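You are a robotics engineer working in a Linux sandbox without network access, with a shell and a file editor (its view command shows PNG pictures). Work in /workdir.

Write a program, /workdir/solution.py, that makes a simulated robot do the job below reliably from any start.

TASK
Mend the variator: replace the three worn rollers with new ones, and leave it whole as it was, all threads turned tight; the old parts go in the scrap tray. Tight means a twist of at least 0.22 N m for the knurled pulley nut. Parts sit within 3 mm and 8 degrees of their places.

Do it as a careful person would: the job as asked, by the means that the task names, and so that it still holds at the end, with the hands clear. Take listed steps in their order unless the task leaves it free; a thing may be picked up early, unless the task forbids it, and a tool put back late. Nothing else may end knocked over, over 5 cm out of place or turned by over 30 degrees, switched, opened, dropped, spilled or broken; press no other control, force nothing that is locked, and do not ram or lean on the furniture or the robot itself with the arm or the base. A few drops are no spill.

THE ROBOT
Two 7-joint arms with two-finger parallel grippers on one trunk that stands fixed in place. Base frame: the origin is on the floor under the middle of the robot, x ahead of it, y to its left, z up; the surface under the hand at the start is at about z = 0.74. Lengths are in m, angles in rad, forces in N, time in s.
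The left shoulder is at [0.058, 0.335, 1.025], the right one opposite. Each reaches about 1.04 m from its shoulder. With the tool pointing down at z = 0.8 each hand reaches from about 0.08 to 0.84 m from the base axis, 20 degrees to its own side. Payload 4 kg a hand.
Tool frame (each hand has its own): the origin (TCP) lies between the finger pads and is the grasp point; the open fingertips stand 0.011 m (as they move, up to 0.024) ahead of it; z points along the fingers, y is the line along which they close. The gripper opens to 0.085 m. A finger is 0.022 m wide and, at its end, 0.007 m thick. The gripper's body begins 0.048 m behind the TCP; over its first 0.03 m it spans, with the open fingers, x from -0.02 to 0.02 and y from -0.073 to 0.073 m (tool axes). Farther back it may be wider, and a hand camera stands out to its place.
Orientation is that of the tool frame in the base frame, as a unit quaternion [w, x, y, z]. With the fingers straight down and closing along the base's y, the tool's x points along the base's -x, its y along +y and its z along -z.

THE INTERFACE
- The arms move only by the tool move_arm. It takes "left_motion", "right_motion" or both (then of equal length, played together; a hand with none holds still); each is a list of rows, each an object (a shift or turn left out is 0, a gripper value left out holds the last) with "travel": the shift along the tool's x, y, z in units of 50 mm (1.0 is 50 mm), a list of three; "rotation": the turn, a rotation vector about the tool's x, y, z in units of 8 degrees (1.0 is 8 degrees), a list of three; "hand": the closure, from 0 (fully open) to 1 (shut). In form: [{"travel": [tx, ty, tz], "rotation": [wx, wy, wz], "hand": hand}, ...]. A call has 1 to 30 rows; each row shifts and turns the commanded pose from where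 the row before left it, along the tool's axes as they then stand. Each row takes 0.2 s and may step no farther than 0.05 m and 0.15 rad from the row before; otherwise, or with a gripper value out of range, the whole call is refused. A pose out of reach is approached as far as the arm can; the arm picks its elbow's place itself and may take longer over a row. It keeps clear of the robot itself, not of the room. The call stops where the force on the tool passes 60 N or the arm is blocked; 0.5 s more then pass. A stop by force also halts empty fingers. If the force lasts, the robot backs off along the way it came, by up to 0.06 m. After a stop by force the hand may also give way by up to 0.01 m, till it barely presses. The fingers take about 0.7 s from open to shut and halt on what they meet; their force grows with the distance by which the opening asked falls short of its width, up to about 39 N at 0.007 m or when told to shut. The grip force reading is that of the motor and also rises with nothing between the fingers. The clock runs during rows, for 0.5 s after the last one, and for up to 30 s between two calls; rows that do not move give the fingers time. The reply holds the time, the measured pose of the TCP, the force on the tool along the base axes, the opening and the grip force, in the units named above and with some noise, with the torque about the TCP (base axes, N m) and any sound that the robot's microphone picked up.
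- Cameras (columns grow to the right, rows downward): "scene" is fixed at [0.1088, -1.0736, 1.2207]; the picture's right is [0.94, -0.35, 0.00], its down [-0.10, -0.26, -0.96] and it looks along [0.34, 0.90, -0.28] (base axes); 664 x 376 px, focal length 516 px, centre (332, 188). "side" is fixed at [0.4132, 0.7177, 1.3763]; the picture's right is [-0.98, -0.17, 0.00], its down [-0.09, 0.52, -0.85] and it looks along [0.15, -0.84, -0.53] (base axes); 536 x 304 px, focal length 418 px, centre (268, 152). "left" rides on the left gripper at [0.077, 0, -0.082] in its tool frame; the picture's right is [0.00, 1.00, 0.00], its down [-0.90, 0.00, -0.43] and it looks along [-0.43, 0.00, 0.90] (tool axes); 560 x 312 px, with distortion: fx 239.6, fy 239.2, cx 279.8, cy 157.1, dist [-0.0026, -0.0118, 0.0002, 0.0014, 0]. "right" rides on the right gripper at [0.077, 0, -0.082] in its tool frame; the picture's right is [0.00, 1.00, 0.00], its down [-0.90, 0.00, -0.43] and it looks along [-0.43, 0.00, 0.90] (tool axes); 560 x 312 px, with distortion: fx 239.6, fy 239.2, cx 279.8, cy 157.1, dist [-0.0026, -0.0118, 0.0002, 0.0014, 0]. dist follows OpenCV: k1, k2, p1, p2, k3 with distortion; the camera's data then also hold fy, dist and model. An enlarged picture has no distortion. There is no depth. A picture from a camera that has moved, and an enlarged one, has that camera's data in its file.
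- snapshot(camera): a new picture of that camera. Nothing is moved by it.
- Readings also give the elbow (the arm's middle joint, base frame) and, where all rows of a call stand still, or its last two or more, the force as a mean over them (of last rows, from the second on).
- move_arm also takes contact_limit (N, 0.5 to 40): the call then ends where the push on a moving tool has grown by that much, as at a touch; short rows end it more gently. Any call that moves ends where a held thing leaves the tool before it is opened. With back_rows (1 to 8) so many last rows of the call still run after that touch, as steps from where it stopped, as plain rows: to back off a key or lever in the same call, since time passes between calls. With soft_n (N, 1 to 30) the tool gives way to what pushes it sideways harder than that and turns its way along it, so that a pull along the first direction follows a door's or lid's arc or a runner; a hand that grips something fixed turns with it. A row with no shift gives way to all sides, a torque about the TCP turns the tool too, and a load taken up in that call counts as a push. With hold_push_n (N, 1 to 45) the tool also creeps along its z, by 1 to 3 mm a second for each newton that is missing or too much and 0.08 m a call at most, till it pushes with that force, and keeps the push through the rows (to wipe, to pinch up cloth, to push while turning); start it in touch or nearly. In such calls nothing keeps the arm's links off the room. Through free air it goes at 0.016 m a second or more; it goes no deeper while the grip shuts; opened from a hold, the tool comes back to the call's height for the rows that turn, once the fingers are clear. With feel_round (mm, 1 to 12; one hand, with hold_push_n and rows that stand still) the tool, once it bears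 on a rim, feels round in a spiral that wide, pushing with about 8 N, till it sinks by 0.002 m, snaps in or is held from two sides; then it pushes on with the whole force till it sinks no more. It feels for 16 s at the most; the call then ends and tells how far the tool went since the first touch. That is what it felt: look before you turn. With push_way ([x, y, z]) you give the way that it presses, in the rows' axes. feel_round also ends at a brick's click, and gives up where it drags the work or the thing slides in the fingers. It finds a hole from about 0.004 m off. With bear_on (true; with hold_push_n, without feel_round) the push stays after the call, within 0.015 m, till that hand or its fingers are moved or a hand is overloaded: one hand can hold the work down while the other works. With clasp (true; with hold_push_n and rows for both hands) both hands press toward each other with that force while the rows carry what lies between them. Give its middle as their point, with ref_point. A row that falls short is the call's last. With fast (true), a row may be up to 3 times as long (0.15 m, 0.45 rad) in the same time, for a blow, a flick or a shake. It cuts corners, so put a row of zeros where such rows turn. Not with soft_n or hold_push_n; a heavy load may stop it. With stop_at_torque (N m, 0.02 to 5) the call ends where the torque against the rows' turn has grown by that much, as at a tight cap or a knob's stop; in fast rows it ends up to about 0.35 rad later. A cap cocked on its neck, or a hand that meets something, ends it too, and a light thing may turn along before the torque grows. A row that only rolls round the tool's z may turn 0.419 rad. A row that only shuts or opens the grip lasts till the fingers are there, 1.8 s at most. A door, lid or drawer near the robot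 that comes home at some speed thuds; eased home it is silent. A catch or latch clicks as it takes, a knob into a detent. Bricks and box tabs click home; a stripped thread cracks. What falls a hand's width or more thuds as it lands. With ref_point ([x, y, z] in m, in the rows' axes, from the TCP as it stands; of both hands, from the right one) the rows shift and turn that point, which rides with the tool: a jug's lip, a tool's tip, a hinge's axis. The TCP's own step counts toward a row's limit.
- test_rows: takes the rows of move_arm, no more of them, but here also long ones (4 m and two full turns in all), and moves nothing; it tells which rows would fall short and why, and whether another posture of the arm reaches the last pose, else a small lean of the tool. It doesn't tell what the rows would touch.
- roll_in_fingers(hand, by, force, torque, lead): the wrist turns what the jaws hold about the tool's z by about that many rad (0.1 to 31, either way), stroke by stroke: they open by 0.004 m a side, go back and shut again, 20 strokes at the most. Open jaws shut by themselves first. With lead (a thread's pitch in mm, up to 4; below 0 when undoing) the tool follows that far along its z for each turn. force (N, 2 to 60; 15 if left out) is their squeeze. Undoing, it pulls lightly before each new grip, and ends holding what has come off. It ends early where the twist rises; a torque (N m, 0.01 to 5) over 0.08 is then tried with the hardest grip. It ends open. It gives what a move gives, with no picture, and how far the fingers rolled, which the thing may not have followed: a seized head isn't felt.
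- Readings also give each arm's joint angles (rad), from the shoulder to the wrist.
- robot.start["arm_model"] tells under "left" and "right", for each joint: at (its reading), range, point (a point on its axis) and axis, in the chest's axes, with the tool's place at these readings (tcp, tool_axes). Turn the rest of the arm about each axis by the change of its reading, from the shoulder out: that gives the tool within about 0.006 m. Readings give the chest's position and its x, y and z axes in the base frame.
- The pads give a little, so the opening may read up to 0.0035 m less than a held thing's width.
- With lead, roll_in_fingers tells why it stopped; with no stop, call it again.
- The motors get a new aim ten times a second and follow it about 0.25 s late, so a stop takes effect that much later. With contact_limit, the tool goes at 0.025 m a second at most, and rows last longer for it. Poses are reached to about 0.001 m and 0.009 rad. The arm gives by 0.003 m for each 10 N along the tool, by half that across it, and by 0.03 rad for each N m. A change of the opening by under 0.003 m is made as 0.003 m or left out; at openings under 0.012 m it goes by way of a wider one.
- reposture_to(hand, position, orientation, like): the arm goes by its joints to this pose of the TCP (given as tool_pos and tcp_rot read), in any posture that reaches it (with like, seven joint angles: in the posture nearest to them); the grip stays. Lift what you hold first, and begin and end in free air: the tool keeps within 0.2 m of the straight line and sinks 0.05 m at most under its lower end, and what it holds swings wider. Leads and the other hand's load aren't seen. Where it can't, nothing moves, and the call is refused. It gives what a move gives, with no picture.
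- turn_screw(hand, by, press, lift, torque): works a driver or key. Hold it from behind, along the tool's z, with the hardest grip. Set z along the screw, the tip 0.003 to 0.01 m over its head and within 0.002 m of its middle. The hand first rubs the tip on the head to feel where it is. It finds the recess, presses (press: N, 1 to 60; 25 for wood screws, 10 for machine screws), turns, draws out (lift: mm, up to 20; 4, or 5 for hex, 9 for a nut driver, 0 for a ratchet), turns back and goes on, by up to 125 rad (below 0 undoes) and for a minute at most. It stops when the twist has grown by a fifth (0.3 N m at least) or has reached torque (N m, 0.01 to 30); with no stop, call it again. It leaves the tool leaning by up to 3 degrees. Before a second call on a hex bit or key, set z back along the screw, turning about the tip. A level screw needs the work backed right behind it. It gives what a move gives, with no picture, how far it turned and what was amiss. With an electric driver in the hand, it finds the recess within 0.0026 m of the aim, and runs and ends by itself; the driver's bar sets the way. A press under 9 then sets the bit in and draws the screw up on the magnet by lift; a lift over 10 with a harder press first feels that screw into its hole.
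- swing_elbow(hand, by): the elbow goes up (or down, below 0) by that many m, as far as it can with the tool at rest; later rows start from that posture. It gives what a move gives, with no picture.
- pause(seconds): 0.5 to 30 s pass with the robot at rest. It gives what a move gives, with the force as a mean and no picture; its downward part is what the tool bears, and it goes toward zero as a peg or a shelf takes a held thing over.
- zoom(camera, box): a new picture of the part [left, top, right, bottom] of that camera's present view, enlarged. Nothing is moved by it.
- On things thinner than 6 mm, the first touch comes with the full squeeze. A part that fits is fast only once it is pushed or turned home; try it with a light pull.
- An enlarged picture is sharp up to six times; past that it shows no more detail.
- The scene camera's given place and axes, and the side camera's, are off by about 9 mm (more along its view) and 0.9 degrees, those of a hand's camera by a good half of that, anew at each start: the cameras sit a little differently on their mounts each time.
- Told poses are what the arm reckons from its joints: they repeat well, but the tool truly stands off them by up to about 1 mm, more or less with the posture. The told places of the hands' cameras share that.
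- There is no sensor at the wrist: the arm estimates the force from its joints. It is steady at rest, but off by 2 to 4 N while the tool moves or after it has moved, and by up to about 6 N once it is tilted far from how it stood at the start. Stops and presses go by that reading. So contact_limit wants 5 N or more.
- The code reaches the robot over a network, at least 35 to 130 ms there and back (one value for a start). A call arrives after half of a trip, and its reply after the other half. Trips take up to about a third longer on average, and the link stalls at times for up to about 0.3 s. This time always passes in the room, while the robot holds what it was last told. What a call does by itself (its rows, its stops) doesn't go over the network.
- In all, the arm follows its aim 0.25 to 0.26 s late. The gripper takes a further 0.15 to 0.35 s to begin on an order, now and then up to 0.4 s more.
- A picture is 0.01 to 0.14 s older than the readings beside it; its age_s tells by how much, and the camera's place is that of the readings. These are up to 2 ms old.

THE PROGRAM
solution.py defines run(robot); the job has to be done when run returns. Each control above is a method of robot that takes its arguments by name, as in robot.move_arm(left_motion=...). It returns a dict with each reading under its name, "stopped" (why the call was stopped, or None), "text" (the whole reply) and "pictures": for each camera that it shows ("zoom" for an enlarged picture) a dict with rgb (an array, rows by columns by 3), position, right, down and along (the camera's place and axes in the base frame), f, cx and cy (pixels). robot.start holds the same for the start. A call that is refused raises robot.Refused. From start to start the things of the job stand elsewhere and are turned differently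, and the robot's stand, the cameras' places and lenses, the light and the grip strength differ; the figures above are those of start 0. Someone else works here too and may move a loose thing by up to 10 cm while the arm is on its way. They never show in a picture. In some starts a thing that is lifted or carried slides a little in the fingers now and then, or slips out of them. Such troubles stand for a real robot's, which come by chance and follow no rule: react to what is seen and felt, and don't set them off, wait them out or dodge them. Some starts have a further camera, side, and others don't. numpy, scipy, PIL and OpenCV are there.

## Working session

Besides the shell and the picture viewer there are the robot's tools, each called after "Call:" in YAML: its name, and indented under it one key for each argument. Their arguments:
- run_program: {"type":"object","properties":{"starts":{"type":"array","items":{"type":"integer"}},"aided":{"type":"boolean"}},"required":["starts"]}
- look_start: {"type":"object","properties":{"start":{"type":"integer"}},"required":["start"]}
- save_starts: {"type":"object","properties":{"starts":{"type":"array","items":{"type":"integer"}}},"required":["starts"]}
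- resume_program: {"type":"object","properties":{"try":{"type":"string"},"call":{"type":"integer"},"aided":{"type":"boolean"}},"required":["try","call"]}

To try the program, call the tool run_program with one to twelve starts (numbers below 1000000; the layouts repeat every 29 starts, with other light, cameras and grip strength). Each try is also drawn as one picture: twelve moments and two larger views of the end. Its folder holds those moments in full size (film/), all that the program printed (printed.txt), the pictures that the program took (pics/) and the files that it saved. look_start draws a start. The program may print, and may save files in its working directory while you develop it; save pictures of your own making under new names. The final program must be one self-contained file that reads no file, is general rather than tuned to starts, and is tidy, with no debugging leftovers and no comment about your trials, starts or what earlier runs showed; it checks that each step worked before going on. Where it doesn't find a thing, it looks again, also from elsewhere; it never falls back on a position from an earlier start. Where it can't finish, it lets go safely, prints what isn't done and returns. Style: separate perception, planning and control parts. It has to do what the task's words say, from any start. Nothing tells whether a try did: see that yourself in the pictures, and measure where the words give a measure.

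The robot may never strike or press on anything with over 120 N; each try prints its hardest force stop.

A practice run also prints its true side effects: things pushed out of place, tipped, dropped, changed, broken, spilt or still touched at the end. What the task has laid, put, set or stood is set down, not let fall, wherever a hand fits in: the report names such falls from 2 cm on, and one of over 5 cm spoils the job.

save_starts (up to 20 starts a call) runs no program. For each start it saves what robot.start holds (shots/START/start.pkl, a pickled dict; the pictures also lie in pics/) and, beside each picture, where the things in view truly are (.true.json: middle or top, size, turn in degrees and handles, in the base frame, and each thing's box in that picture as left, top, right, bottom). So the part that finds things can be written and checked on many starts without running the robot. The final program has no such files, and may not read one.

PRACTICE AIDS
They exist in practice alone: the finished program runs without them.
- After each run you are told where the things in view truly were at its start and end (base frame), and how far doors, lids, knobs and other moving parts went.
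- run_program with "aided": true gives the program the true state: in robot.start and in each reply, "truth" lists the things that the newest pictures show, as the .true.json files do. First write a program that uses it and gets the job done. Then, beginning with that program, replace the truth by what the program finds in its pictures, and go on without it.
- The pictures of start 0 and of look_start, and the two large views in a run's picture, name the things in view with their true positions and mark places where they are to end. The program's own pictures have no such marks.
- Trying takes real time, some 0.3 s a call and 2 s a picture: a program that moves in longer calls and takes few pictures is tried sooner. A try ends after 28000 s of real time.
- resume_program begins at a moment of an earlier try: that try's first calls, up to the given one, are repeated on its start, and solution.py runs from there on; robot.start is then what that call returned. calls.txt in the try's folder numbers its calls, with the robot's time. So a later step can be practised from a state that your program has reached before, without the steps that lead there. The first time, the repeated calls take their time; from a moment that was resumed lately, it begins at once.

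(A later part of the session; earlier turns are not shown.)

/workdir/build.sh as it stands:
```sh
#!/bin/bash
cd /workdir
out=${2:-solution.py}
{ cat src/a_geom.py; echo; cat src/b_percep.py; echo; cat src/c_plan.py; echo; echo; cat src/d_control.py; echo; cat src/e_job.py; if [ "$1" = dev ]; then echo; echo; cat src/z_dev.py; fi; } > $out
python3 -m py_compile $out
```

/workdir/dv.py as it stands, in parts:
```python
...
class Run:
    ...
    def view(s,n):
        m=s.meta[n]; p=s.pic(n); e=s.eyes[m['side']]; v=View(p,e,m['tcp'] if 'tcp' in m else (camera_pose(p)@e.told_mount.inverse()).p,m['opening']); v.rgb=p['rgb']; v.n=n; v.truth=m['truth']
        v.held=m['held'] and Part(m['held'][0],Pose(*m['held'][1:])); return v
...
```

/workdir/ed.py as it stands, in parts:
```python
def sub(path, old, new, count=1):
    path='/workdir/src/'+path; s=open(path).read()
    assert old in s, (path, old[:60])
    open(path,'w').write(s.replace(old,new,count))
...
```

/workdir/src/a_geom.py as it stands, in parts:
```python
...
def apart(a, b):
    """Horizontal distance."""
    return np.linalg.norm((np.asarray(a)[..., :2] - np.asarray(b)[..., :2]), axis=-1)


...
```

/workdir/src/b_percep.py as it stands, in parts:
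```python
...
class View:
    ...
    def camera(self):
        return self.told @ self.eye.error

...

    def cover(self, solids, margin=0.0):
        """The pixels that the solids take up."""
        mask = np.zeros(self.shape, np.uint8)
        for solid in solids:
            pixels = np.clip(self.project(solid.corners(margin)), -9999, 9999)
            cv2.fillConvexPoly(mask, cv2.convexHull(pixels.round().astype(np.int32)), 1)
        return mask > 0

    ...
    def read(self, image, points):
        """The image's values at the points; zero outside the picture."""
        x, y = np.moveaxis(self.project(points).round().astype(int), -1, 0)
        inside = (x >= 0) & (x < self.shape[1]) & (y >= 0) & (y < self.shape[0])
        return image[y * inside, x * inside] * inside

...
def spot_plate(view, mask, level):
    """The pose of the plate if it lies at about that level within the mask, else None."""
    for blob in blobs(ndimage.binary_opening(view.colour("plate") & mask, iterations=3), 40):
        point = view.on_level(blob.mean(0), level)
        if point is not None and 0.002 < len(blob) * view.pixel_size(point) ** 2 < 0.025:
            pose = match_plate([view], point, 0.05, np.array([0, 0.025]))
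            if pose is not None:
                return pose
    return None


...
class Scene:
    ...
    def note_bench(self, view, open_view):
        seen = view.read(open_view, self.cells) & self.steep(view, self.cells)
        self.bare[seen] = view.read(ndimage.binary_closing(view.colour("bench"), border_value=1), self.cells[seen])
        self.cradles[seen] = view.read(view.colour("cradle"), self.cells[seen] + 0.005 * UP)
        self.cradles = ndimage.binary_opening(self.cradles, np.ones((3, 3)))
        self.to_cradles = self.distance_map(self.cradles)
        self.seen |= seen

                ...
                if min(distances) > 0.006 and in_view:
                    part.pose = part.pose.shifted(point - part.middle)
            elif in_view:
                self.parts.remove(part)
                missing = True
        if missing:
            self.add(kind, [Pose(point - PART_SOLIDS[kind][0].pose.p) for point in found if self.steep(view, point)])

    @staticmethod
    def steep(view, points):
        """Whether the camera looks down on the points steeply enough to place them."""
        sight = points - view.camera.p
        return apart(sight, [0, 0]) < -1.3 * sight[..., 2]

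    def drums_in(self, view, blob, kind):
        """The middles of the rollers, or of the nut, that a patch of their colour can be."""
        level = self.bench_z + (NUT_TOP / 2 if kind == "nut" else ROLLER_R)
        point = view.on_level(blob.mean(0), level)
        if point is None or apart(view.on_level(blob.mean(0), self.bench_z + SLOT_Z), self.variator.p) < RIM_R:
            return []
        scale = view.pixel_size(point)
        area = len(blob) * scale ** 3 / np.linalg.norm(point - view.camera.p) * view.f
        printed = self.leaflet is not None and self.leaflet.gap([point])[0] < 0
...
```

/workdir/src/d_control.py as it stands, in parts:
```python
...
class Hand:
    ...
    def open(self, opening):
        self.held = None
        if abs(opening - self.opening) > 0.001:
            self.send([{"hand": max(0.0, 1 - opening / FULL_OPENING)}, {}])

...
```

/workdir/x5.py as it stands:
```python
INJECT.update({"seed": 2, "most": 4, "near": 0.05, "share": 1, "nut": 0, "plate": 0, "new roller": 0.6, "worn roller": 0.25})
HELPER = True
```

```bash
cd /workdir; sed -n 1,400p src/e_job.py
```

```text
# ======================================================================================
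# The job
# ======================================================================================

LOOSENING_TORQUE, RUNNING_TORQUE, TIGHTENING_TORQUE = 1.0, 0.2, 0.4
LOOK_DISTANCE, SURVEY_DISTANCE = 0.19, 0.34
COUNTS = {"plate": 1, "nut": 1, "new roller": 3, "worn roller": 3}
MOST_FAILURES, MOST_STEPS = 8, 150

PLATE_SWEEPS = (0.02, 0.03, 0.05, 0.07, 0.09)                     # past the posts, till the slides find them
ROLLER_NUDGES = (0, 0.0008, -0.0008, 0.0016, -0.0016)             # across a channel, till the roller finds it


class Job:
    """The steps of the repair. One hand, the nearer, does the work; the other fetches what is out of its reach."""

    def __init__(self, robot):
        self.robot = robot
        self.scene = Scene()
        self.hands = [Hand(robot, side, self.scene) for side in ("left", "right")]
        self.hand, self.helper = self.hands
        self.surveyed = self.channels_checked = self.tray_checked = self.tight = False
        self.misfit = None              # the held part, if it has to be set down and gripped anew
        self.nut_seat_z = None
        self.last_trouble_at = None
        self.unseen_at = None           # where a measured part did not show from over it; it may be hidden from there

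    # ---- What to do next

    @property
    def renewed(self):
        return self.scene.channels is not None and self.scene.channels.count("new roller") == 3

    def missing(self):
        """The kinds of which a part is not accounted for."""
        scene = self.scene
        known = ([part.kind for part in scene.parts + [hand.held for hand in self.hands] if part]
                 + scene.fitted + (scene.channels or ["worn roller"] * 3))
        return [kind for kind, count in COUNTS.items() if known.count(kind) < count]

    def next_step(self):
        """The step that the state of things calls for, with its arguments; None when the job is done."""
        scene, hand = self.scene, self.hand
        strays = [part for part in scene.parts
                  if scene.perched(part) or part.kind == "worn roller" and not scene.in_tray(part.pose.p)]
        if not hand.eye.calibrated:
            return self.find_variator,
        if self.helper.held:
            return self.put_aside, self.helper
        if hand.held:
            return self.step_with(hand.held)
        if not self.surveyed:
            return self.survey,
        if self.missing():
            return self.find_missing,
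        if strays:
            return self.take_loose, strays[0]
        if not scene.fitted and not self.channels_checked:
            return self.look_in_channels,
        if not self.renewed:
            if scene.fitted:
                return (self.take_off_nut if "nut" in scene.fitted else self.take_off_plate),
            if "worn roller" in scene.channels:
                return self.take_out_roller, scene.channels.index("worn roller")
            return self.take_new_roller, scene.channels.index(None)
        for kind in FLAT_KINDS:
            if kind not in scene.fitted:
                return self.take_loose, scene.loose(kind)[0]
        if not self.tight:
            return self.tighten_nut,
        return None if self.tray_checked else (self.look_in_tray,)

    def step_with(self, held):
        scene = self.scene
        if held.kind == "worn roller":
            return self.put_in_tray,
        if held is not self.misfit:
            if held.kind == "new roller" and not scene.fitted and None in scene.channels:
                return self.seat_roller, scene.channels.index(None)
            if held.kind == "plate" and self.renewed:
                return self.seat_plate,
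            if held.kind == "nut" and self.renewed and scene.fitted:
                return self.start_nut,
        return self.put_aside, self.hand

    def run(self):
        """Works till the job is done or the same step keeps failing. Gives what went wrong, if it is not done."""
        failures = Counter()
        for _ in range(MOST_STEPS):
            step = self.next_step()
            if step is None:
                return None
            try:
                step[0](*step[1:])
            except (Trouble, self.robot.Refused) as trouble:
                failures[step[0]] += 1
                if failures[step[0]] >= MOST_FAILURES:
                    return str(trouble)
                self.recover(afresh=failures[step[0]] % 3 == 0)
        return "the work does not come to an end"

    def recover(self, afresh):
        """After a step went wrong: gets the hands clear, or right away, and doubts what may have changed."""
        for hand in self.hands:
            with suppress(Trouble, self.robot.Refused):
                if hand.lost_at is not None:
                    self.last_trouble_at, hand.lost_at, self.channels_checked = hand.lost_at, None, False
                if hand.plan.room([hand.tool], hand.opening, hand.held) < 0.015:
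                    hand.back_off()
                if not hand.held:
                    hand.open(max(hand.opening, 0.03))
                    hand.straighten()
                if (afresh or hand is self.helper) and not hand.held:
                    self.rest(hand)

    def withdraw(self):
        """Sets down whatever is still held and takes both hands away."""
        for hand in self.hands:
            with suppress(Trouble, self.robot.Refused):
                if hand.held:
                    self.put_aside(hand)
            with suppress(Trouble, self.robot.Refused):
                if hand.held:
                    hand.let_go()
            with suppress(Trouble, self.robot.Refused):
                self.rest(hand)

    def undone(self):
        """What is left of the job, in words."""
        scene = self.scene
        scrapped = sum(scene.in_tray(part.pose.p) for part in scene.loose("worn roller"))
        return [words for words, done in (("the new rollers are not all in", self.renewed),
                                          ("the worn rollers are not all in the tray", scrapped >= 3),
                                          ("the ramp plate is off", "plate" in scene.fitted),
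                                          ("the nut is not tight", self.tight)) if not done]

    # ---- Finding things

    def find_variator(self):
        scene = self.scene
        for hand in self.hands:
            hand.straighten()
        for shift in ([0, 0, 0], [0.1, 0, 0], [0, 0.12, 0], [-0.15, 0, 0.03]):
            sightings = []
            for hand, sign in zip(self.hands, (1, -1)):
                if any(shift):
                    hand.slide(hand.reach.raised(hand.tool.shifted(np.multiply(shift, [1, sign, 1])), 0), BRISK)
                view = hand.look()
                sightings.append((*spot_variator(view), view))
            scene.variator, score, view = max(sightings, key=lambda sighting: sighting[1])
            if score > 0.3:
                scene.note_leaflet(view)
                self.hand, self.helper = sorted(self.hands, key=lambda h: apart(h.reach.shoulder, scene.variator.p))
                self.rest(self.helper)
                scene.variator = self.calibrate(self.hand)
                return
        raise Trouble("the variator is not in sight")

    def rest(self, hand):
        """Takes a hand up and out of the way, to its own side."""
        side = np.sign(hand.reach.shoulder[1])
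        point = hand.reach.shoulder + [0.52, side * 0.21, 0]
        if np.linalg.norm(hand.tool.p - point) > 0.02:
            hand.travel(Pose(point, attitude(hand.reach.facing(point, np.clip(hand.twist, 1.2, 2 * np.pi - 1.2)))))

    def calibrate(self, hand):
        """Looks at the variator from several sides to learn how the camera sits. Gives the variator's pose."""
        scene, views, sightings = self.scene, [], []
        guess, twists = scene.variator, np.linspace(1.1, 2 * np.pi - 1.1, 3)[::1 if hand.twist < np.pi else -1]
        hand.eye.error = Pose()
        hand.open(FULL_OPENING)
        for distance, stands, tilts in ((0.3, twists[:2], (0.35, 0.5, 0.7)), (LOOK_DISTANCE, twists[::-1], TILTS)):
            for pose in hand.plan.viewpoints(guess(BOSS_TOP * UP), distance, stands, hand.opening, None, tilts, 0.06):
                hand.travel(pose)
                views.append(hand.look(guess(0.05 * UP), 0.105))
                sightings.append(sight_variator(views[-1], scene.outline(), guess))
                guess = Pose.upright([*sightings[-1].p[:2], BENCH_Z], sightings[-1].yaw)
        if len(views) < 3:
            raise Trouble("the variator cannot be seen from enough sides")
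        pose, share = calibrate(views, scene.outline(), sightings)
        if share < 0.4:
            raise Trouble("the variator does not look as it should")
        hand.open(0.045)
        fingers = sight_fingers(hand.look(hand.tool([0, 0, 0.01]), 0.026))
        if fingers is None:
            raise Trouble("the camera does not show the fingertips")
        hand.eye.fingers, hand.eye.calibrated = fingers, True
        return pose

    def inspect(self, hand, point, distance=LOOK_DISTANCE):
        """Brings the camera over the point and notes what it shows."""
        pose = hand.plan.viewpoint(point, distance, hand.twist, hand.opening, hand.held)
        if pose is None:
            raise Trouble("a place cannot be looked at")
        hand.travel(pose)
        self.scene.note(hand.look(), self.missing())

    def search(self, near, found, thorough=0.0):
        """Looks over the bench outward from a point, at least as far as thorough, till found() says so."""
        scene, hand, shoulder = self.scene, self.hand, self.hand.reach.shoulder
        scene.seen[:] = False
        x, y = np.meshgrid(np.arange(0.22, 0.86, 0.08), np.arange(-0.64, 0.65, 0.08))
        points = np.stack([x.ravel(), y.ravel(), np.full(x.size, scene.bench_z)], 1)
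        for point in sorted(points, key=lambda p: apart(p, near)):
            if found() and apart(point, near) > thorough:
                break
            if (scene.unseen(point) and abs(point[1] - shoulder[1]) < 0.72 and apart(point, shoulder) > 0.28
                    and hand.plan.viewpoint(point, SURVEY_DISTANCE, np.pi, hand.opening)):
                with suppress(Trouble):
                    self.inspect(hand, point, SURVEY_DISTANCE)
        return found()

    def survey(self):
        scene = self.scene
        scene.bench_z, scene.leaflet = scene.variator.p[2], None
        if not self.search(scene.variator.p, lambda: scene.tray and not self.missing(), 0.24):
            raise Trouble("the tray and three new rollers are not all in sight")
        self.surveyed = True

    def find_missing(self):
        """Looks on top of the variator if the missing part can have fallen there, and else searches the bench."""
        scene, kind = self.scene, self.missing()[0]
        if len(scene.fitted) == (kind == "nut") and (kind in FLAT_KINDS or scene.channels):
            scene.note_fallen(self.two_views(self.hand, scene.variator(BOSS_TOP * UP), 0.06 + SIZE[kind], 0.07), kind)
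        near = scene.variator.p if self.last_trouble_at is None else self.last_trouble_at
        if kind in self.missing() and not self.search(near, lambda: kind not in self.missing()):
            scene.refuted.clear()
            raise Trouble(f"a {kind} cannot be found")

    def two_views(self, hand, point, radius, depth=0.035):
        """Enlarged views of a point from two sides, or from one if there is no other."""
        views, pose = [], None
        for turn in (0, 1.7):
            twist = hand.twist + np.copysign(turn, np.pi - hand.twist)
            pose = hand.plan.viewpoint(point, LOOK_DISTANCE, twist, hand.opening, hand.held, depth, pose)
            if pose is not None:
                hand.travel(pose)
                views.append(hand.look(point, radius))
        if not views:
            raise Trouble("a place cannot be looked at")
        return views

    def measure(self, hand, part):
        """Finds exactly how a loose part lies. One that is not found is forgotten."""
        scene = self.scene
        self.last_trouble_at = part.pose.p
        hand.open(WIDTH[part.kind] + 0.013)
        with suppress(Trouble):
            self.inspect(hand, part.middle)
            if part in scene.parts:
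                views = self.two_views(hand, part.middle, SIZE[part.kind] + 0.02)
                for view in views:
                    view.hide(scene.screens(part))
                pose = locate(part, views, scene.bench_z)
                if pose is not None:
                    part.pose = pose
                    return
                scene.refuted.append(part.pose.p)
        self.forget(part)
        raise Trouble(f"the {part.kind} is not where it was")

    def forget(self, part):
        self.scene.parts = [other for other in self.scene.parts if other is not part]

    def sight_in(self, point, radius):
        """The variator's pose as the camera shows it from here: the arm's errors differ from place to place."""
        scene = self.scene
        view = self.hand.look(point, radius)
        pose = fit_outline([view], scene.outline(), scene.variator, [0.001, 0.001, 0, 0, 0, 0.002])
        if agreement([view], scene.outline(), pose) < 0.4:
            raise Trouble("the variator does not look as it should")
        return pose

    # ---- Taking and putting

    def take(self, hand, part, grasp):
        """Picks a loose part up, after a last look from over it."""
        if part.kind == "nut" and part.pose.R[:, 2] @ grasp.tool.R[:, 2] > 0:
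            part.pose = part.pose @ Pose(NUT_TOP * UP, FINGERS_DOWN)
        hand.open(grasp.opening)
        hand.travel(grasp.hover)
        view = hand.look(part.middle, SIZE[part.kind] + 0.012)
        view.hide(self.scene.screens(part))
        pose = locate_again(part, view)
        if pose is None and (self.unseen_at is None or apart(self.unseen_at, part.middle) > 0.002):
            self.unseen_at = part.middle
            raise Trouble(f"the {part.kind} has been moved")
        pose = pose or part.pose
        shift = Pose.upright(pose.p, turn_between(part, pose)) @ Pose(-part.pose.p)
        part.pose, tool = shift @ part.pose, shift @ grasp.tool
        hand.close_in(replace(grasp, tool=tool), part)
        self.channels_checked &= not self.scene.perched(part)
        self.forget(part)
        hand.slide(hand.tool.shifted(0.03 * UP))

    def fetch(self, part, proper_grasp):
        """Picks a part up with the grasp that its next step needs, or else in any way."""
        hand = self.hand
        if hand.plan.viewpoint(part.middle, LOOK_DISTANCE, np.pi, hand.opening):
            self.measure(hand, part)
            grasp = proper_grasp(part)
            if grasp:
                self.take(hand, part, grasp)
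                return
        self.take_anyhow(part)

    def take_anyhow(self, part):
        """Picks a part up in any way, with whichever hand reaches it, to be set down elsewhere."""
        hand, grasp = self.hand, self.hand.plan.any_grasp(part)
        other = self.helper.plan.any_grasp(part)
        if other and (grasp is None or other.tool.tilt < grasp.tool.tilt - 0.5):
            hand = self.helper
            self.rest(self.hand)
            if not hand.eye.calibrated:
                self.calibrate(hand)
            self.measure(hand, part)
            grasp = hand.plan.any_grasp(part)
        if grasp is None:
            self.forget(part)
            self.scene.refuted.append(part.pose.p)
            raise Trouble(f"the {part.kind} cannot be gripped")
        self.take(hand, part, grasp)
        self.misfit = hand.held

    def take_loose(self, part):
        """Picks up the nut or the plate, or a roller that has come to lie where it must not stay."""
        self.fetch(part, self.hand.plan.top_grasp if part.kind in FLAT_KINDS else lambda _: None)

    def check_hold(self, hand):
        """Looks at how the part sits in the fingers."""
        held = hand.held
        pose = locate_held(held, hand.look(hand.tool(held.pose.p), SIZE[held.kind] + 0.008, at_load=True))
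        if pose is None:
            self.misfit = held
        else:
            held.pose = pose

    def put_down(self, hand, pose, ground):
        """Sets the held part down at a tool pose, if that place still looks and feels free."""
        held, rest = hand.held, pose @ hand.held.pose
        hand.travel(pose.shifted(HOVER * UP))
        floor = np.array([*rest.p[:2], self.scene.bench_z + TRAY_FLOOR * (ground == "tray")])
        if looks_free(hand.look(), ground, floor, SIZE[held.kind] + 0.004):
            self.check_hold(hand)
            pose = Pose(rest.p - pose.R @ held.pose.p, pose.R)
            hand.slide(pose.shifted(0.03 * UP))
            hand.touch(pose.shifted(-0.003 * UP), 0.0025)
        if hand.tool.p[2] > pose.p[2] + 0.012:
            self.scene.shunned.append(floor)
            self.inspect(hand, floor, SURVEY_DISTANCE)
            raise Trouble(f"the place for the {held.kind} is not free")
        self.scene.parts.append(Part(held.kind, Pose.upright([*rest.p[:2], floor[2]], rest.yaw) if held.kind in FLAT_KINDS
                                     else Pose(rest.p, hand.tool.R @ held.pose.R)))
        hand.open(hand.opening + 0.009)
        hand.back_off()

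    def put_aside(self, hand):
        self.put_down(hand, hand.plan.free_spot(hand.held, hand.tool, hand.opening + 0.009, self.hand.reach), "bench")
        if hand is self.helper:
            self.rest(hand)

    def put_in_tray(self):
        hand = self.hand
        self.put_down(hand, hand.plan.tray_spot(hand.held, hand.tool, hand.opening + 0.009), "tray")
        self.look_in_tray()

    def look_in_tray(self):
        self.inspect(self.hand, self.scene.tray.p, 0.24)
        self.tray_checked = self.tight

    def refuse(self):
        """Gives up putting the held part in as it is gripped now."""
        self.misfit, self.channels_checked = self.hand.held, False
        raise Trouble(f"the {self.misfit.kind} does not go in")

    # ---- Nut and plate

    def over_axis(self, kind):
        """The grasp on the seated nut or plate."""
        seat = self.scene.seat(kind)
        return flat_grasp(Part(kind, seat), self.hand.reach.facing(seat.p))

    def hover_over(self, kind):
        """Brings the open hand over the nut or the plate on the shaft. Gives that part as it sits."""
        hand, scene = self.hand, self.scene
        grasp, seat = self.over_axis(kind), scene.seat(kind)
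        hand.open(grasp.opening)
        hand.travel(grasp.hover)
        pose = on_axis(hand.look(seat.p, SIZE[kind] + 0.018), kind, seat)
        if pose is None:
            scene.fitted.remove(kind)
            raise Trouble(f"the {kind} is not on the shaft")
        return Part(kind, pose)

    def take_off_nut(self):
        hand, scene = self.hand, self.scene
        if self.nut_seat_z is None:
            hand.travel(self.over_axis("nut").hover)
            scene.variator = self.sight_in(scene.seat("plate").p, 0.075)
            self.nut_seat_z = self.hover_over("nut").pose.p[2]
```

```bash
cd /workdir; sed -n 400,560p src/e_job.py; cat src/z_dev.py
```

```text
            self.nut_seat_z = self.hover_over("nut").pose.p[2]
        for _ in range(8):
            nut = self.hover_over("nut")
            turns_left = (self.nut_seat_z + THREAD_LENGTH - nut.pose.p[2]) / THREAD_PITCH
            hand.arrive(flat_grasp(nut, hand.reach.facing(nut.pose.p)).tool)
            if turns_left < 1 and self.lift_nut():
                return
            if "come off" in hand.spin(-18, LOOSENING_TORQUE if turns_left > 4 else RUNNING_TORQUE) and self.lift_nut():
                return
            hand.back_off(0.02)
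        raise Trouble("the nut does not come off")

    def lift_nut(self):
        """Grips the nut between the fingers and pulls lightly. Tells whether it came away."""
        hand, scene = self.hand, self.scene
        grip = self.over_axis("nut")
        pose = on_axis(hand.look(scene.seat("nut")(0.012 * UP), 0.035), "nut", scene.seat("nut"))
        hand.grip(Part("nut", pose or scene.seat("nut").shifted((hand.tool.p - grip.tool.p) * UP)), grip)
        scene.fitted.remove("nut")
        if not hand.pull() or hand.touch(hand.tool.shifted(0.01 * UP), 0.004):
            scene.fitted.append("nut")
            hand.open(grip.opening)
        return hand.held is not None

    def take_off_plate(self):
        hand, scene = self.hand, self.scene
        plate = self.hover_over("plate")
        hand.close_in(flat_grasp(plate, hand.reach.facing(plate.pose.p)), plate)
        scene.fitted.remove("plate")
        self.channels_checked = False
        if hand.touch(hand.tool.shifted(0.04 * UP), 0.004):
            scene.fitted.append("plate")
            hand.open(self.over_axis("plate").opening)
            raise Trouble("the plate sticks")

    def lower_on_shaft(self, rise, entry, shoulder):
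        """Lowers the held part from entry toward a rise over its seat, past the edge that holds it over shoulder.

        Gives the tool's pose with the part at that rise.
        """
        hand, held = self.hand, self.hand.held
        seat = self.scene.seat(held.kind)
        period = 2 * np.pi / 3 if held.kind == "plate" else 1e-6

        def goal_near(tool):
            yaw = (tool @ held.pose).yaw
            return Pose.upright(seat(rise * UP), yaw + wrapped(seat.yaw - yaw, period)) @ held.pose.inverse()

        hand.travel(goal_near(self.over_axis(held.kind).tool).shifted((HOVER - rise) * UP))
        self.check_hold(hand)
        if held is self.misfit or held.pose.tilt > 0.15:
            self.refuse()
        goal = goal_near(hand.tool)
        hand.arrive(goal.shifted(entry * UP))
        hand.touch(goal.shifted(-0.002 * UP))
        for _ in range(3):
            if hand.tool.p[2] < goal.p[2] + shoulder:
                return goal
            hand.feel_in()
        self.refuse()

    def seat_plate(self):
        hand, scene = self.hand, self.scene
        goal = self.lower_on_shaft(0, 0.034, 0.012)
        for sweep in PLATE_SWEEPS:
            if hand.tool.p[2] > goal.p[2] + 0.003:
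                self.check_hold(hand)
                askew = wrapped((hand.tool @ hand.held.pose).yaw - scene.variator.yaw, POST_ANGLES[1])
                hand.press_and_turn(askew + np.copysign(sweep, askew))
        if hand.tool.p[2] > goal.p[2] + 0.003:
            self.refuse()
        hand.open(self.over_axis("plate").opening)
        scene.fitted.append("plate")
        hand.back_off()
        plate = self.hover_over("plate")
        if plate.pose.p[2] > scene.seat("plate").p[2] + 0.002:
            scene.fitted.remove("plate")
            scene.parts.append(plate)
            raise Trouble("the plate is not down on its seat")

    def start_nut(self):
        self.lower_on_shaft(THREAD_LENGTH, 0.008, 0.002)
        self.hand.open(self.over_axis("nut").opening)
        self.scene.fitted.append("nut")
        self.hand.back_off(0.02)

    def tighten_nut(self):
        hand, twisted = self.hand, False
        for _ in range(9):
            nut = self.hover_over("nut")
            if twisted and nut.pose.p[2] < self.nut_seat_z + 0.0008:
                self.tight = True
                return
            hand.arrive(flat_grasp(nut, hand.reach.facing(nut.pose.p)).tool)
            twisted = "torque" in hand.spin(18, TIGHTENING_TORQUE)
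            hand.back_off(0.02)
        raise Trouble("the nut does not run down tight")

    # ---- Rollers

    def look_in_channels(self):
        """Checks what the channels hold. At first sight, what is not yellow is worn."""
        scene = self.scene
        seen = slot_contents(self.two_views(self.hand, scene.variator(SLOT_Z * UP), 0.07, 0.07), scene.variator)
        if seen.count("sound roller") != 3:
            raise Trouble("the channels do not look as they should")
        before = scene.channels or ["sound roller" if now == "sound roller" else "worn roller" for now in seen]
        scene.channels = [None if was == "new roller" != now else was for now, was in zip(seen, before)]
        self.channels_checked = True

    def over_channel(self, index):
        """Brings the hand over a channel. Gives the roller's place there, as seen from here, and the grasp."""
        hand, scene = self.hand, self.scene
        hand.travel(hand.plan.slot_grasp(scene.slot(index)).hover)
        slot = self.sight_in(scene.slot(index).p, 0.045) @ scene.variator.inverse() @ scene.slot(index)
        return slot, hand.plan.slot_grasp(slot)

    def take_out_roller(self, index):
        hand, scene = self.hand, self.scene
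        hand.open(hand.plan.slot_grasp(scene.slot(index)).opening)
        slot, grasp = self.over_channel(index)
        hand.close_in(grasp, Part("worn roller", slot))
        scene.channels[index] = None
        hand.slide(hand.tool.shifted(HOVER * UP))

    def take_new_roller(self, index):
        hand, scene = self.hand, self.scene
        offset = hand.plan.slot_grasp(scene.slot(index)).tool.local(scene.slot(index).p)[0]
        nearest = min(scene.loose("new roller"), key=lambda part: apart(part.pose.p, hand.reach.shoulder))
        self.fetch(nearest, lambda roller: hand.plan.ends_grasp(roller, offset))

    def seat_roller(self, index):
        hand, scene = self.hand, self.scene
        slot, grasp = self.over_channel(index)
        self.check_hold(hand)
        slid = hand.held.pose.p - grasp.tool.local(slot.p)
        crosswise = hand.opening > 2 * ROLLER_HALF + 0.002
        if hand.held is self.misfit or crosswise or abs(slid[0]) > 0.0018 or not -0.004 < slid[2] < 0.006:
            self.misfit = hand.held
            return
        goal = grasp.tool @ Pose(-slid)
        for nudge in ROLLER_NUDGES:
            aim = goal @ Pose([0, nudge, 0])
            hand.arrive(aim.shifted(0.013 * UP))
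            hand.touch(aim.shifted(-0.002 * UP))
            if hand.tool.p[2] < goal.p[2] + 0.004:
                break
        else:
            self.refuse()
        hand.open(grasp.opening)
        scene.channels[index] = "new roller"
        self.channels_checked = not self.renewed
        hand.back_off()


def run(robot):
    job = Job(robot)
    trouble = job.run()
    job.withdraw()
    if trouble:
        print(f"Not done: {'; '.join(job.undone())}. Reason: {trouble}.")
# ---- development tracing ----
import pickle as _pickle, time as _time, traceback as _tb, functools as _ft
np.set_printoptions(precision=4, suppress=True, linewidth=200)
STOP_AFTER = None
_S = {"t": 0.0, "depth": 0, "truth": {}, "n": 0, "job": None, "views": [], "brief": []}
_LOG = open("log.txt", "w")
EXPERIMENT = None


def _fmt(x):
    if isinstance(x, Pose):
        return f"P({x.p[0]:.4f},{x.p[1]:.4f},{x.p[2]:.4f}|y{np.degrees(x.yaw):.1f} zaxis{np.round(x.R[:, 2], 3)})"
    if isinstance(x, Part):
        return f"{x.kind}:{_fmt(x.pose)}"
    if isinstance(x, Hand):
        return x.side
    if isinstance(x, Grasp):
        return f"G({_fmt(x.tool)} o{x.opening:.3f} w{x.width:.3f})"
    if isinstance(x, View):
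        return f"V{getattr(x, 'number', '?')}"
    if isinstance(x, (float, np.floating)):
        return f"{x:.4f}"
    if isinstance(x, (list, tuple)):
        return "[" + ", ".join(_fmt(v) for v in x[:6]) + "]"
    if callable(x) or isinstance(x, (Job, Planner, Outline, Scene)):
        return "."
    return "mask" if isinstance(x, np.ndarray) and x.size > 50 else str(x)


def _log(*a):
    _LOG.write((f"{_S['t']:6.1f} #{_S['n']:<4d}" + " " * _S["depth"] + " ".join(map(str, a))).replace(" zaxis[0. 0. 1.]", "").replace(" zaxis[ 0.  0. -1.]", "").replace(" -> None", "") + "\n")
    _LOG.flush()
    if a[0] in ("!! TROUBLE", "CRASH", "END"):
        _S["brief"].append(f"{_S['t']:.0f}s " + " ".join(map(str, a)).replace("!! TROUBLE ", "")[-200:])


def _trace(owner, name, enter=True, after=None):
    fn = owner[name] if isinstance(owner, dict) else getattr(owner, name)

    @_ft.wraps(fn)
    def wrapper(*a, **k):
        args = " ".join(s for s in map(_fmt, a) if s != ".")
        if enter:
            _log(name, args)
        _S["depth"] += 1
        t0 = _time.process_time()
        try:
            out = fn(*a, **k)
        except Trouble as e:
            if not getattr(e, "logged", False):
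                _log("!! TROUBLE", name, e, _S.get("shut", "") if name == "grip" else "")
                e.logged = True
            raise
        finally:
            _S["depth"] -= 1
        if not enter:
            _log(name, args, "->", _fmt(out), after(out, *a) if after else "", f"({_time.process_time() - t0:.1f}s)")
        elif out is not None or after:
            _log(name, "->", _fmt(out), after(out, *a) if after else "")
        if name == STOP_AFTER:
            raise SystemExit
        return out
    if isinstance(owner, dict):
        owner[name] = wrapper
    else:
        setattr(owner, name, wrapper)


_TRUE = {"new roller": "blue roller", "worn roller": "worn roller", "nut": "knurled pulley nut", "plate": "ramp plate"}


def _true(kind, p):
    c = [t for t in _S["truth"].get(_TRUE[kind], [])]
    if not c:
        return ""
    t = min(c, key=lambda t: np.linalg.norm(np.array(t["centre"]) - p))
    dz = {"nut": 0.007, "plate": 0.0085}.get(kind, 0)
    return f"TRUE err_mm {np.round((p + dz * UP - t['centre']) * 1000, 1)} yaw {t['yaw']} tilt {t['tilt']}"


class _Spy:
    def __init__(self, robot):
        self._r = robot

    def __getattr__(self, name):
        a = getattr(self._r, name)
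        if name in ("start", "Refused") or not callable(a):
            return a

        def call(**k):
            r = a(**k)
            _S["n"] += 1
            _S["t"] = r.get("time", _S["t"])
            if name == "move_arm" and [m for key, m in k.items() if key.endswith("_motion")][0][0].get("hand") == 1.0:
                _S["shut"] = r[[key for key in k if key.endswith("_motion")][0][:-6] + "grip_width"]
            if "truth" in r:
                _S["truth"] = {}
                for t in r["truth"]:
                    if "centre" in t:
                        _S["truth"].setdefault(t["name"], []).append(t)
            extra = [l for l in r["text"].split("\n") if name != "zoom"
                     and not l.startswith(("left_", "right_", "chest", "time", "truth")) and "joints allow" not in l and "as much as was asked" not in l]
            if extra:
                _log("  >>", name, extra)
            if name == "zoom":
                _S["last_pic"] = r["pictures"]["zoom"]
            return r
        return call


_look = Hand.look


def _look2(self, *a, **k):
    v = _look(self, *a, **k)
    v.number = _S["n"]
    _S["views"].append(dict(n=_S["n"], tcp=self.told.p, side=self.side, opening=self.opening, held=self.held and (self.held.kind, self.held.pose.p, self.held.pose.R),
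                            error=(self.eye.error.p, self.eye.error.R), fingers=self.eye.fingers.p, cal=self.eye.calibrated, truth=_S["truth"]))
    return v


Hand.look = _look2
_h = lambda out, h, *a: f"at {_fmt(h.tool)} tw{h.twist:.2f}/{h.reach.twist(h.tool):.2f} o{h.opening:.4f} F{h.readings[h.side + '_contact_force']}"
for _n in [n for n in vars(Job) if not n.startswith("_") and n not in ("run", "renewed", "over_axis", "missing", "next_step", "step_with", "undone", "forget")]:
    _trace(Job, _n)
_trace(Hand, "travel", False, _h)
_play, _arrive = Hand.play, Hand.arrive


def _play2(self, poses, **k):
    out = _play(self, poses, **k)
    _S.setdefault("errs", []).append(np.round(poses[-1].local(self.tool.p) * 1000, 1) if poses else None)
    return out


def _arrive2(self, goal, *a):
    _S["errs"] = []
    _arrive(self, goal, *a)
    _log("arrive", _fmt(goal), "errs", *_S["errs"])


INJECT = {}
HELPER = False
_send, _play3 = Hand.send, _play2


def _play4(self, poses, **k):
    if INJECT and self.held and not k:
        rng = _S.setdefault("rng", np.random.default_rng(int(abs(self.robot.start["right_tool_pos"][0]) * 1e4) + INJECT["seed"]))
        if not hasattr(self.held, "doom"):
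            self.held.doom = rng.random() < INJECT[self.held.kind] and _S.get("drops", 0) < INJECT["most"] and (INJECT.get("near", 0.1) if rng.random() < INJECT.get("share", 0.8) else 9)
        near = [i for i, p in enumerate(poses[:27]) if apart(p.p, _S["job"].scene.variator.p) < self.held.doom]
        if near and len(poses) > 8:
            _S["drop_row"], _S["drops"] = int(rng.choice(near)), _S.get("drops", 0) + 1
    return _play3(self, poses, **k)


def _send2(self, rows, **k):
    i = _S.pop("drop_row", None)
    if i is not None:
        rows = rows[:i + 3]
        rows[i]["hand"] = 1 - (self.opening + 0.012) / FULL_OPENING
        self.robot.move_arm(**{self.side + "_motion": rows})
        self.robot.pause(seconds=2)
        t = _S["truth"].get(_TRUE[self.held.kind], [])
        _log("DROP", self.held.kind, "row", i, "variator", _S["job"].scene.variator.p, [(x["centre"], x["tilt"]) for x in t])
        rows, k = [{"hand": 1.0}, {}], {}
    return _send(self, rows, **k)


Hand.play, Hand.arrive, Hand.send = _play4, _arrive2, _send2
for _n in ("grip", "spin", "straighten", "feel_in", "press_and_turn", "pull"):
    _trace(Hand, _n, False, _h)
_trace(Hand, "touch", False, lambda o, h, g, *a: f"err_mm {np.round(g.local(h.tool.p) * 1000, 1)} F{h.readings[h.side + '_contact_force']}")
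_G = globals()
_trace(_G, "spot_variator", False)
_trace(_G, "sight_variator", False, lambda o, v, ol, g: f"agree {agreement([v], ol, o):.2f}")
_trace(_G, "calibrate", False, lambda o, vs, ol, ss: f"eye {vs[0].eye.error.p * 1000} {rotation_vector(vs[0].eye.error.R)} " + _true("nut", o[0].p + NUT_SEAT * UP))
_trace(_G, "on_axis", False, lambda o, v, k, s: f"agree {agreement([v], FLAT_OUTLINES[k], o):.2f} " + _true(k, o.p) if o else "")
_trace(_G, "locate", False, lambda o, p, *a: _true(p.kind, o.p) if o else "")
_trace(_G, "locate_again", False, lambda o, p, *a: _true(p.kind, o.p) if o else "")
_trace(_G, "locate_held", False, lambda o, p, v: _true(p.kind, v.tool(o.p)) if o else "")
_trace(_G, "slot_contents", False)
_trace(_G, "sight_fingers", False)
_trace(_G, "spot_plate", False)
_trace(_G, "match_plate", False, lambda o, vs, *a: f"agree {agreement(vs, PLATE_OUTLINE, o):.2f} " + _true("plate", o.p) if o else "")
_trace(_G, "spot_drum", False, lambda o, vs, k, *a: _true(k, o.p) if o else "")
_trace(Scene, "note_in_place", False)
_trace(_G, "looks_free", False)
_trace(Scene, "note", False, lambda o, s, v, *a: f"tray {_fmt(s.tray)} leaflet {s.leaflet and _fmt(s.leaflet.pose(-s.leaflet.half * [1, 0, 1]))} " + " ".join(f"{p.kind[0:3]}{np.round(p.pose.p[:2], 3)}" for p in s.parts))
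_ends, _any = Planner.ends_grasp, Planner.any_grasp


def _barred(self, part):
    job = _S["job"]
    if HELPER and self is job.hand.plan and part.kind == "new roller":
        far = _S.setdefault("far", min(job.scene.loose("new roller"), key=lambda p: apart(p.middle, job.helper.reach.shoulder)).middle)
        return apart(far, part.middle) < 0.015


Planner.ends_grasp = lambda self, part, *a: None if _barred(self, part) else _ends(self, part, *a)
Planner.any_grasp = lambda self, part: None if _barred(self, part) else _any(self, part)
_trace(Planner, "any_grasp", False)
_trace(Planner, "pinch", False)
_run, _init = run, Job.__init__


def _init2(self, robot):
    _init(self, robot)
    _S["job"] = self


Job.__init__ = _init2


def run(robot):
    try:
        (EXPERIMENT or _run)(_Spy(robot))
        _log("END")
    except SystemExit:
        _log("STOPPED EARLY")
    except Exception:
        _log("CRASH", _tb.format_exc())
    job = _S["job"]
    s = job.scene
    cv2.imwrite("map.png", np.stack([s.bare, s.seen, s.cradles], -1).astype(np.uint8) * 255)
    _pickle.dump(dict(views=_S["views"], eyes={h.side: dict(mount=(h.eye.told_mount.p, h.eye.told_mount.R), colour=h.eye.bench_colour, f=h.eye.f, centre=h.eye.centre, size=h.eye.size) for h in job.hands},
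                      variator=s.variator and (s.variator.p, s.variator.R)), open("views.pkl", "wb"))
    print("; ".join(_S["brief"][:4] + _S["brief"][4:][-2:]))
```

```bash
cd /workdir; cat ed.py; cat > e_.py <<'EOF'
from ed import *
sub(B, '''    @staticmethod
    def steep(view, points):
        """Whether the camera looks down on the points steeply enough to place them."""
        sight = points - view.camera.p
        return apart(sight, [0, 0]) < -1.3 * sight[..., 2]

''', '')
sub(B, '''    def cover(self, solids, margin=0.0):''', '''    def steep(self, points):
        """Whether the camera looks down on the points steeply enough to place them."""
        sight = points - self.camera.p
        return apart(sight, [0, 0]) < -1.3 * sight[..., 2]

    def cover(self, solids, margin=0.0):''')
s = open(B).read().replace("self.steep(view, ", "view.steep(")
open(B, "w").write(s)
sub(B, "if point is not None and 0.002 < len(blob)", "if point is not None and view.steep(point) and 0.002 < len(blob)")
EOF
python3 e_.py; grep -n "steep" src/*.py; ./build.sh dev; cat summ.py; cat lg.sh
```

```text
def sub(path, old, new, count=1):
    path='/workdir/src/'+path; s=open(path).read()
    assert old in s, (path, old[:60])
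    open(path,'w').write(s.replace(old,new,count))
def between(path, a, b, new):
    path='/workdir/src/'+path; s=open(path).read(); i=s.index(a); j=s.index(b,i) if b else len(s)
    open(path,'w').write(s[:i]+new+s[j:])
B,C,D,J,A,Z='b_percep.py','c_plan.py','d_control.py','e_job.py','a_geom.py','z_dev.py'
src/b_percep.py:79:    def steep(self, points):
src/b_percep.py:80:        """Whether the camera looks down on the points steeply enough to place them."""
src/b_percep.py:761:        seen = view.read(open_view, self.cells) & self.steep(view, self.cells)
src/b_percep.py:798:            in_view = view.read(open_view, part.points).all() and self.steep(view, part.middle)
src/b_percep.py:807:            self.add(kind, [Pose(point - PART_SOLIDS[kind][0].pose.p) for point in found if self.steep(view, point)])
import pickle, json, glob, numpy as np
for s in range(29):
    d=pickle.load(open(f'shots/{s}/start.pkl','rb'))
    t=json.load(open(f'shots/{s}/pics/000_scene.true.json'))['things']
    print('---',s, d['left_tool_pos'], d['right_tool_pos'], d['chest position'], list(d['pictures']), d['pictures']['left']['rgb'].shape, d['pictures']['left']['f'])
    out=[]
    for th in sorted(t,key=lambda x:x['name']):
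        if 'centre' in th:
            n=''.join(w[0] for w in th['name'].split())
            out.append(f"{n}({th['centre'][0]:.3f},{th['centre'][1]:.3f},{th['centre'][2]:.3f}|{th['yaw']:.0f}" + (f"|t{th['tilt']}" if th['tilt'] else '')+')')
    print(' '.join(out))
#!/bin/bash
# lg.sh run from to [pattern]
awk -v a=$2 -v b=$3 '$1+0>=a && $1+0<=b' runs/$1/log.txt | grep -E "${4:-.}" | sed -E 's/ zaxis\[[^]]*\]//g; s/ \([0-9.]+s\)//; s/  +/ /g; s/ left//; s/0\.([0-9]{3})/.\1/g' | cut -c1-${W:-170}Traceback (most recent call last):
  File "/workdir/e_.py", line 15, in <module>
    s = open(B).read().replace("self.steep(view, ", "view.steep(")
        ~~~~^^^
FileNotFoundError: [Errno 2] No such file or directory: 'b_percep.py'
```

```bash
cd /workdir; sed -i 's/self\.steep(view, /view.steep(/' src/b_percep.py; cat > e_.py <<'EOF'
from ed import *
sub(B, "if point is not None and 0.002 < len(blob)", "if point is not None and view.steep(point) and 0.002 < len(blob)")
EOF
python3 e_.py; grep -n "steep" src/*.py; ./build.sh dev; echo 'INJECT.update({"seed": 5, "most": 3, "near": 0.06, "share": 0.8, "nut": 0.4, "plate": 0.4, "new roller": 0.15, "worn roller": 0.15})' > x5.py; cat x5.py >> solution.py
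```

```text
src/b_percep.py:79:    def steep(self, points):
src/b_percep.py:80:        """Whether the camera looks down on the points steeply enough to place them."""
src/b_percep.py:514:        if point is not None and view.steep(point) and 0.002 < len(blob) * view.pixel_size(point) ** 2 < 0.025:
src/b_percep.py:761:        seen = view.read(open_view, self.cells) & view.steep(self.cells)
src/b_percep.py:798:            in_view = view.read(open_view, part.points).all() and view.steep(part.middle)
src/b_percep.py:807:            self.add(kind, [Pose(point - PART_SOLIDS[kind][0].pose.p) for point in found if view.steep(point)])
```

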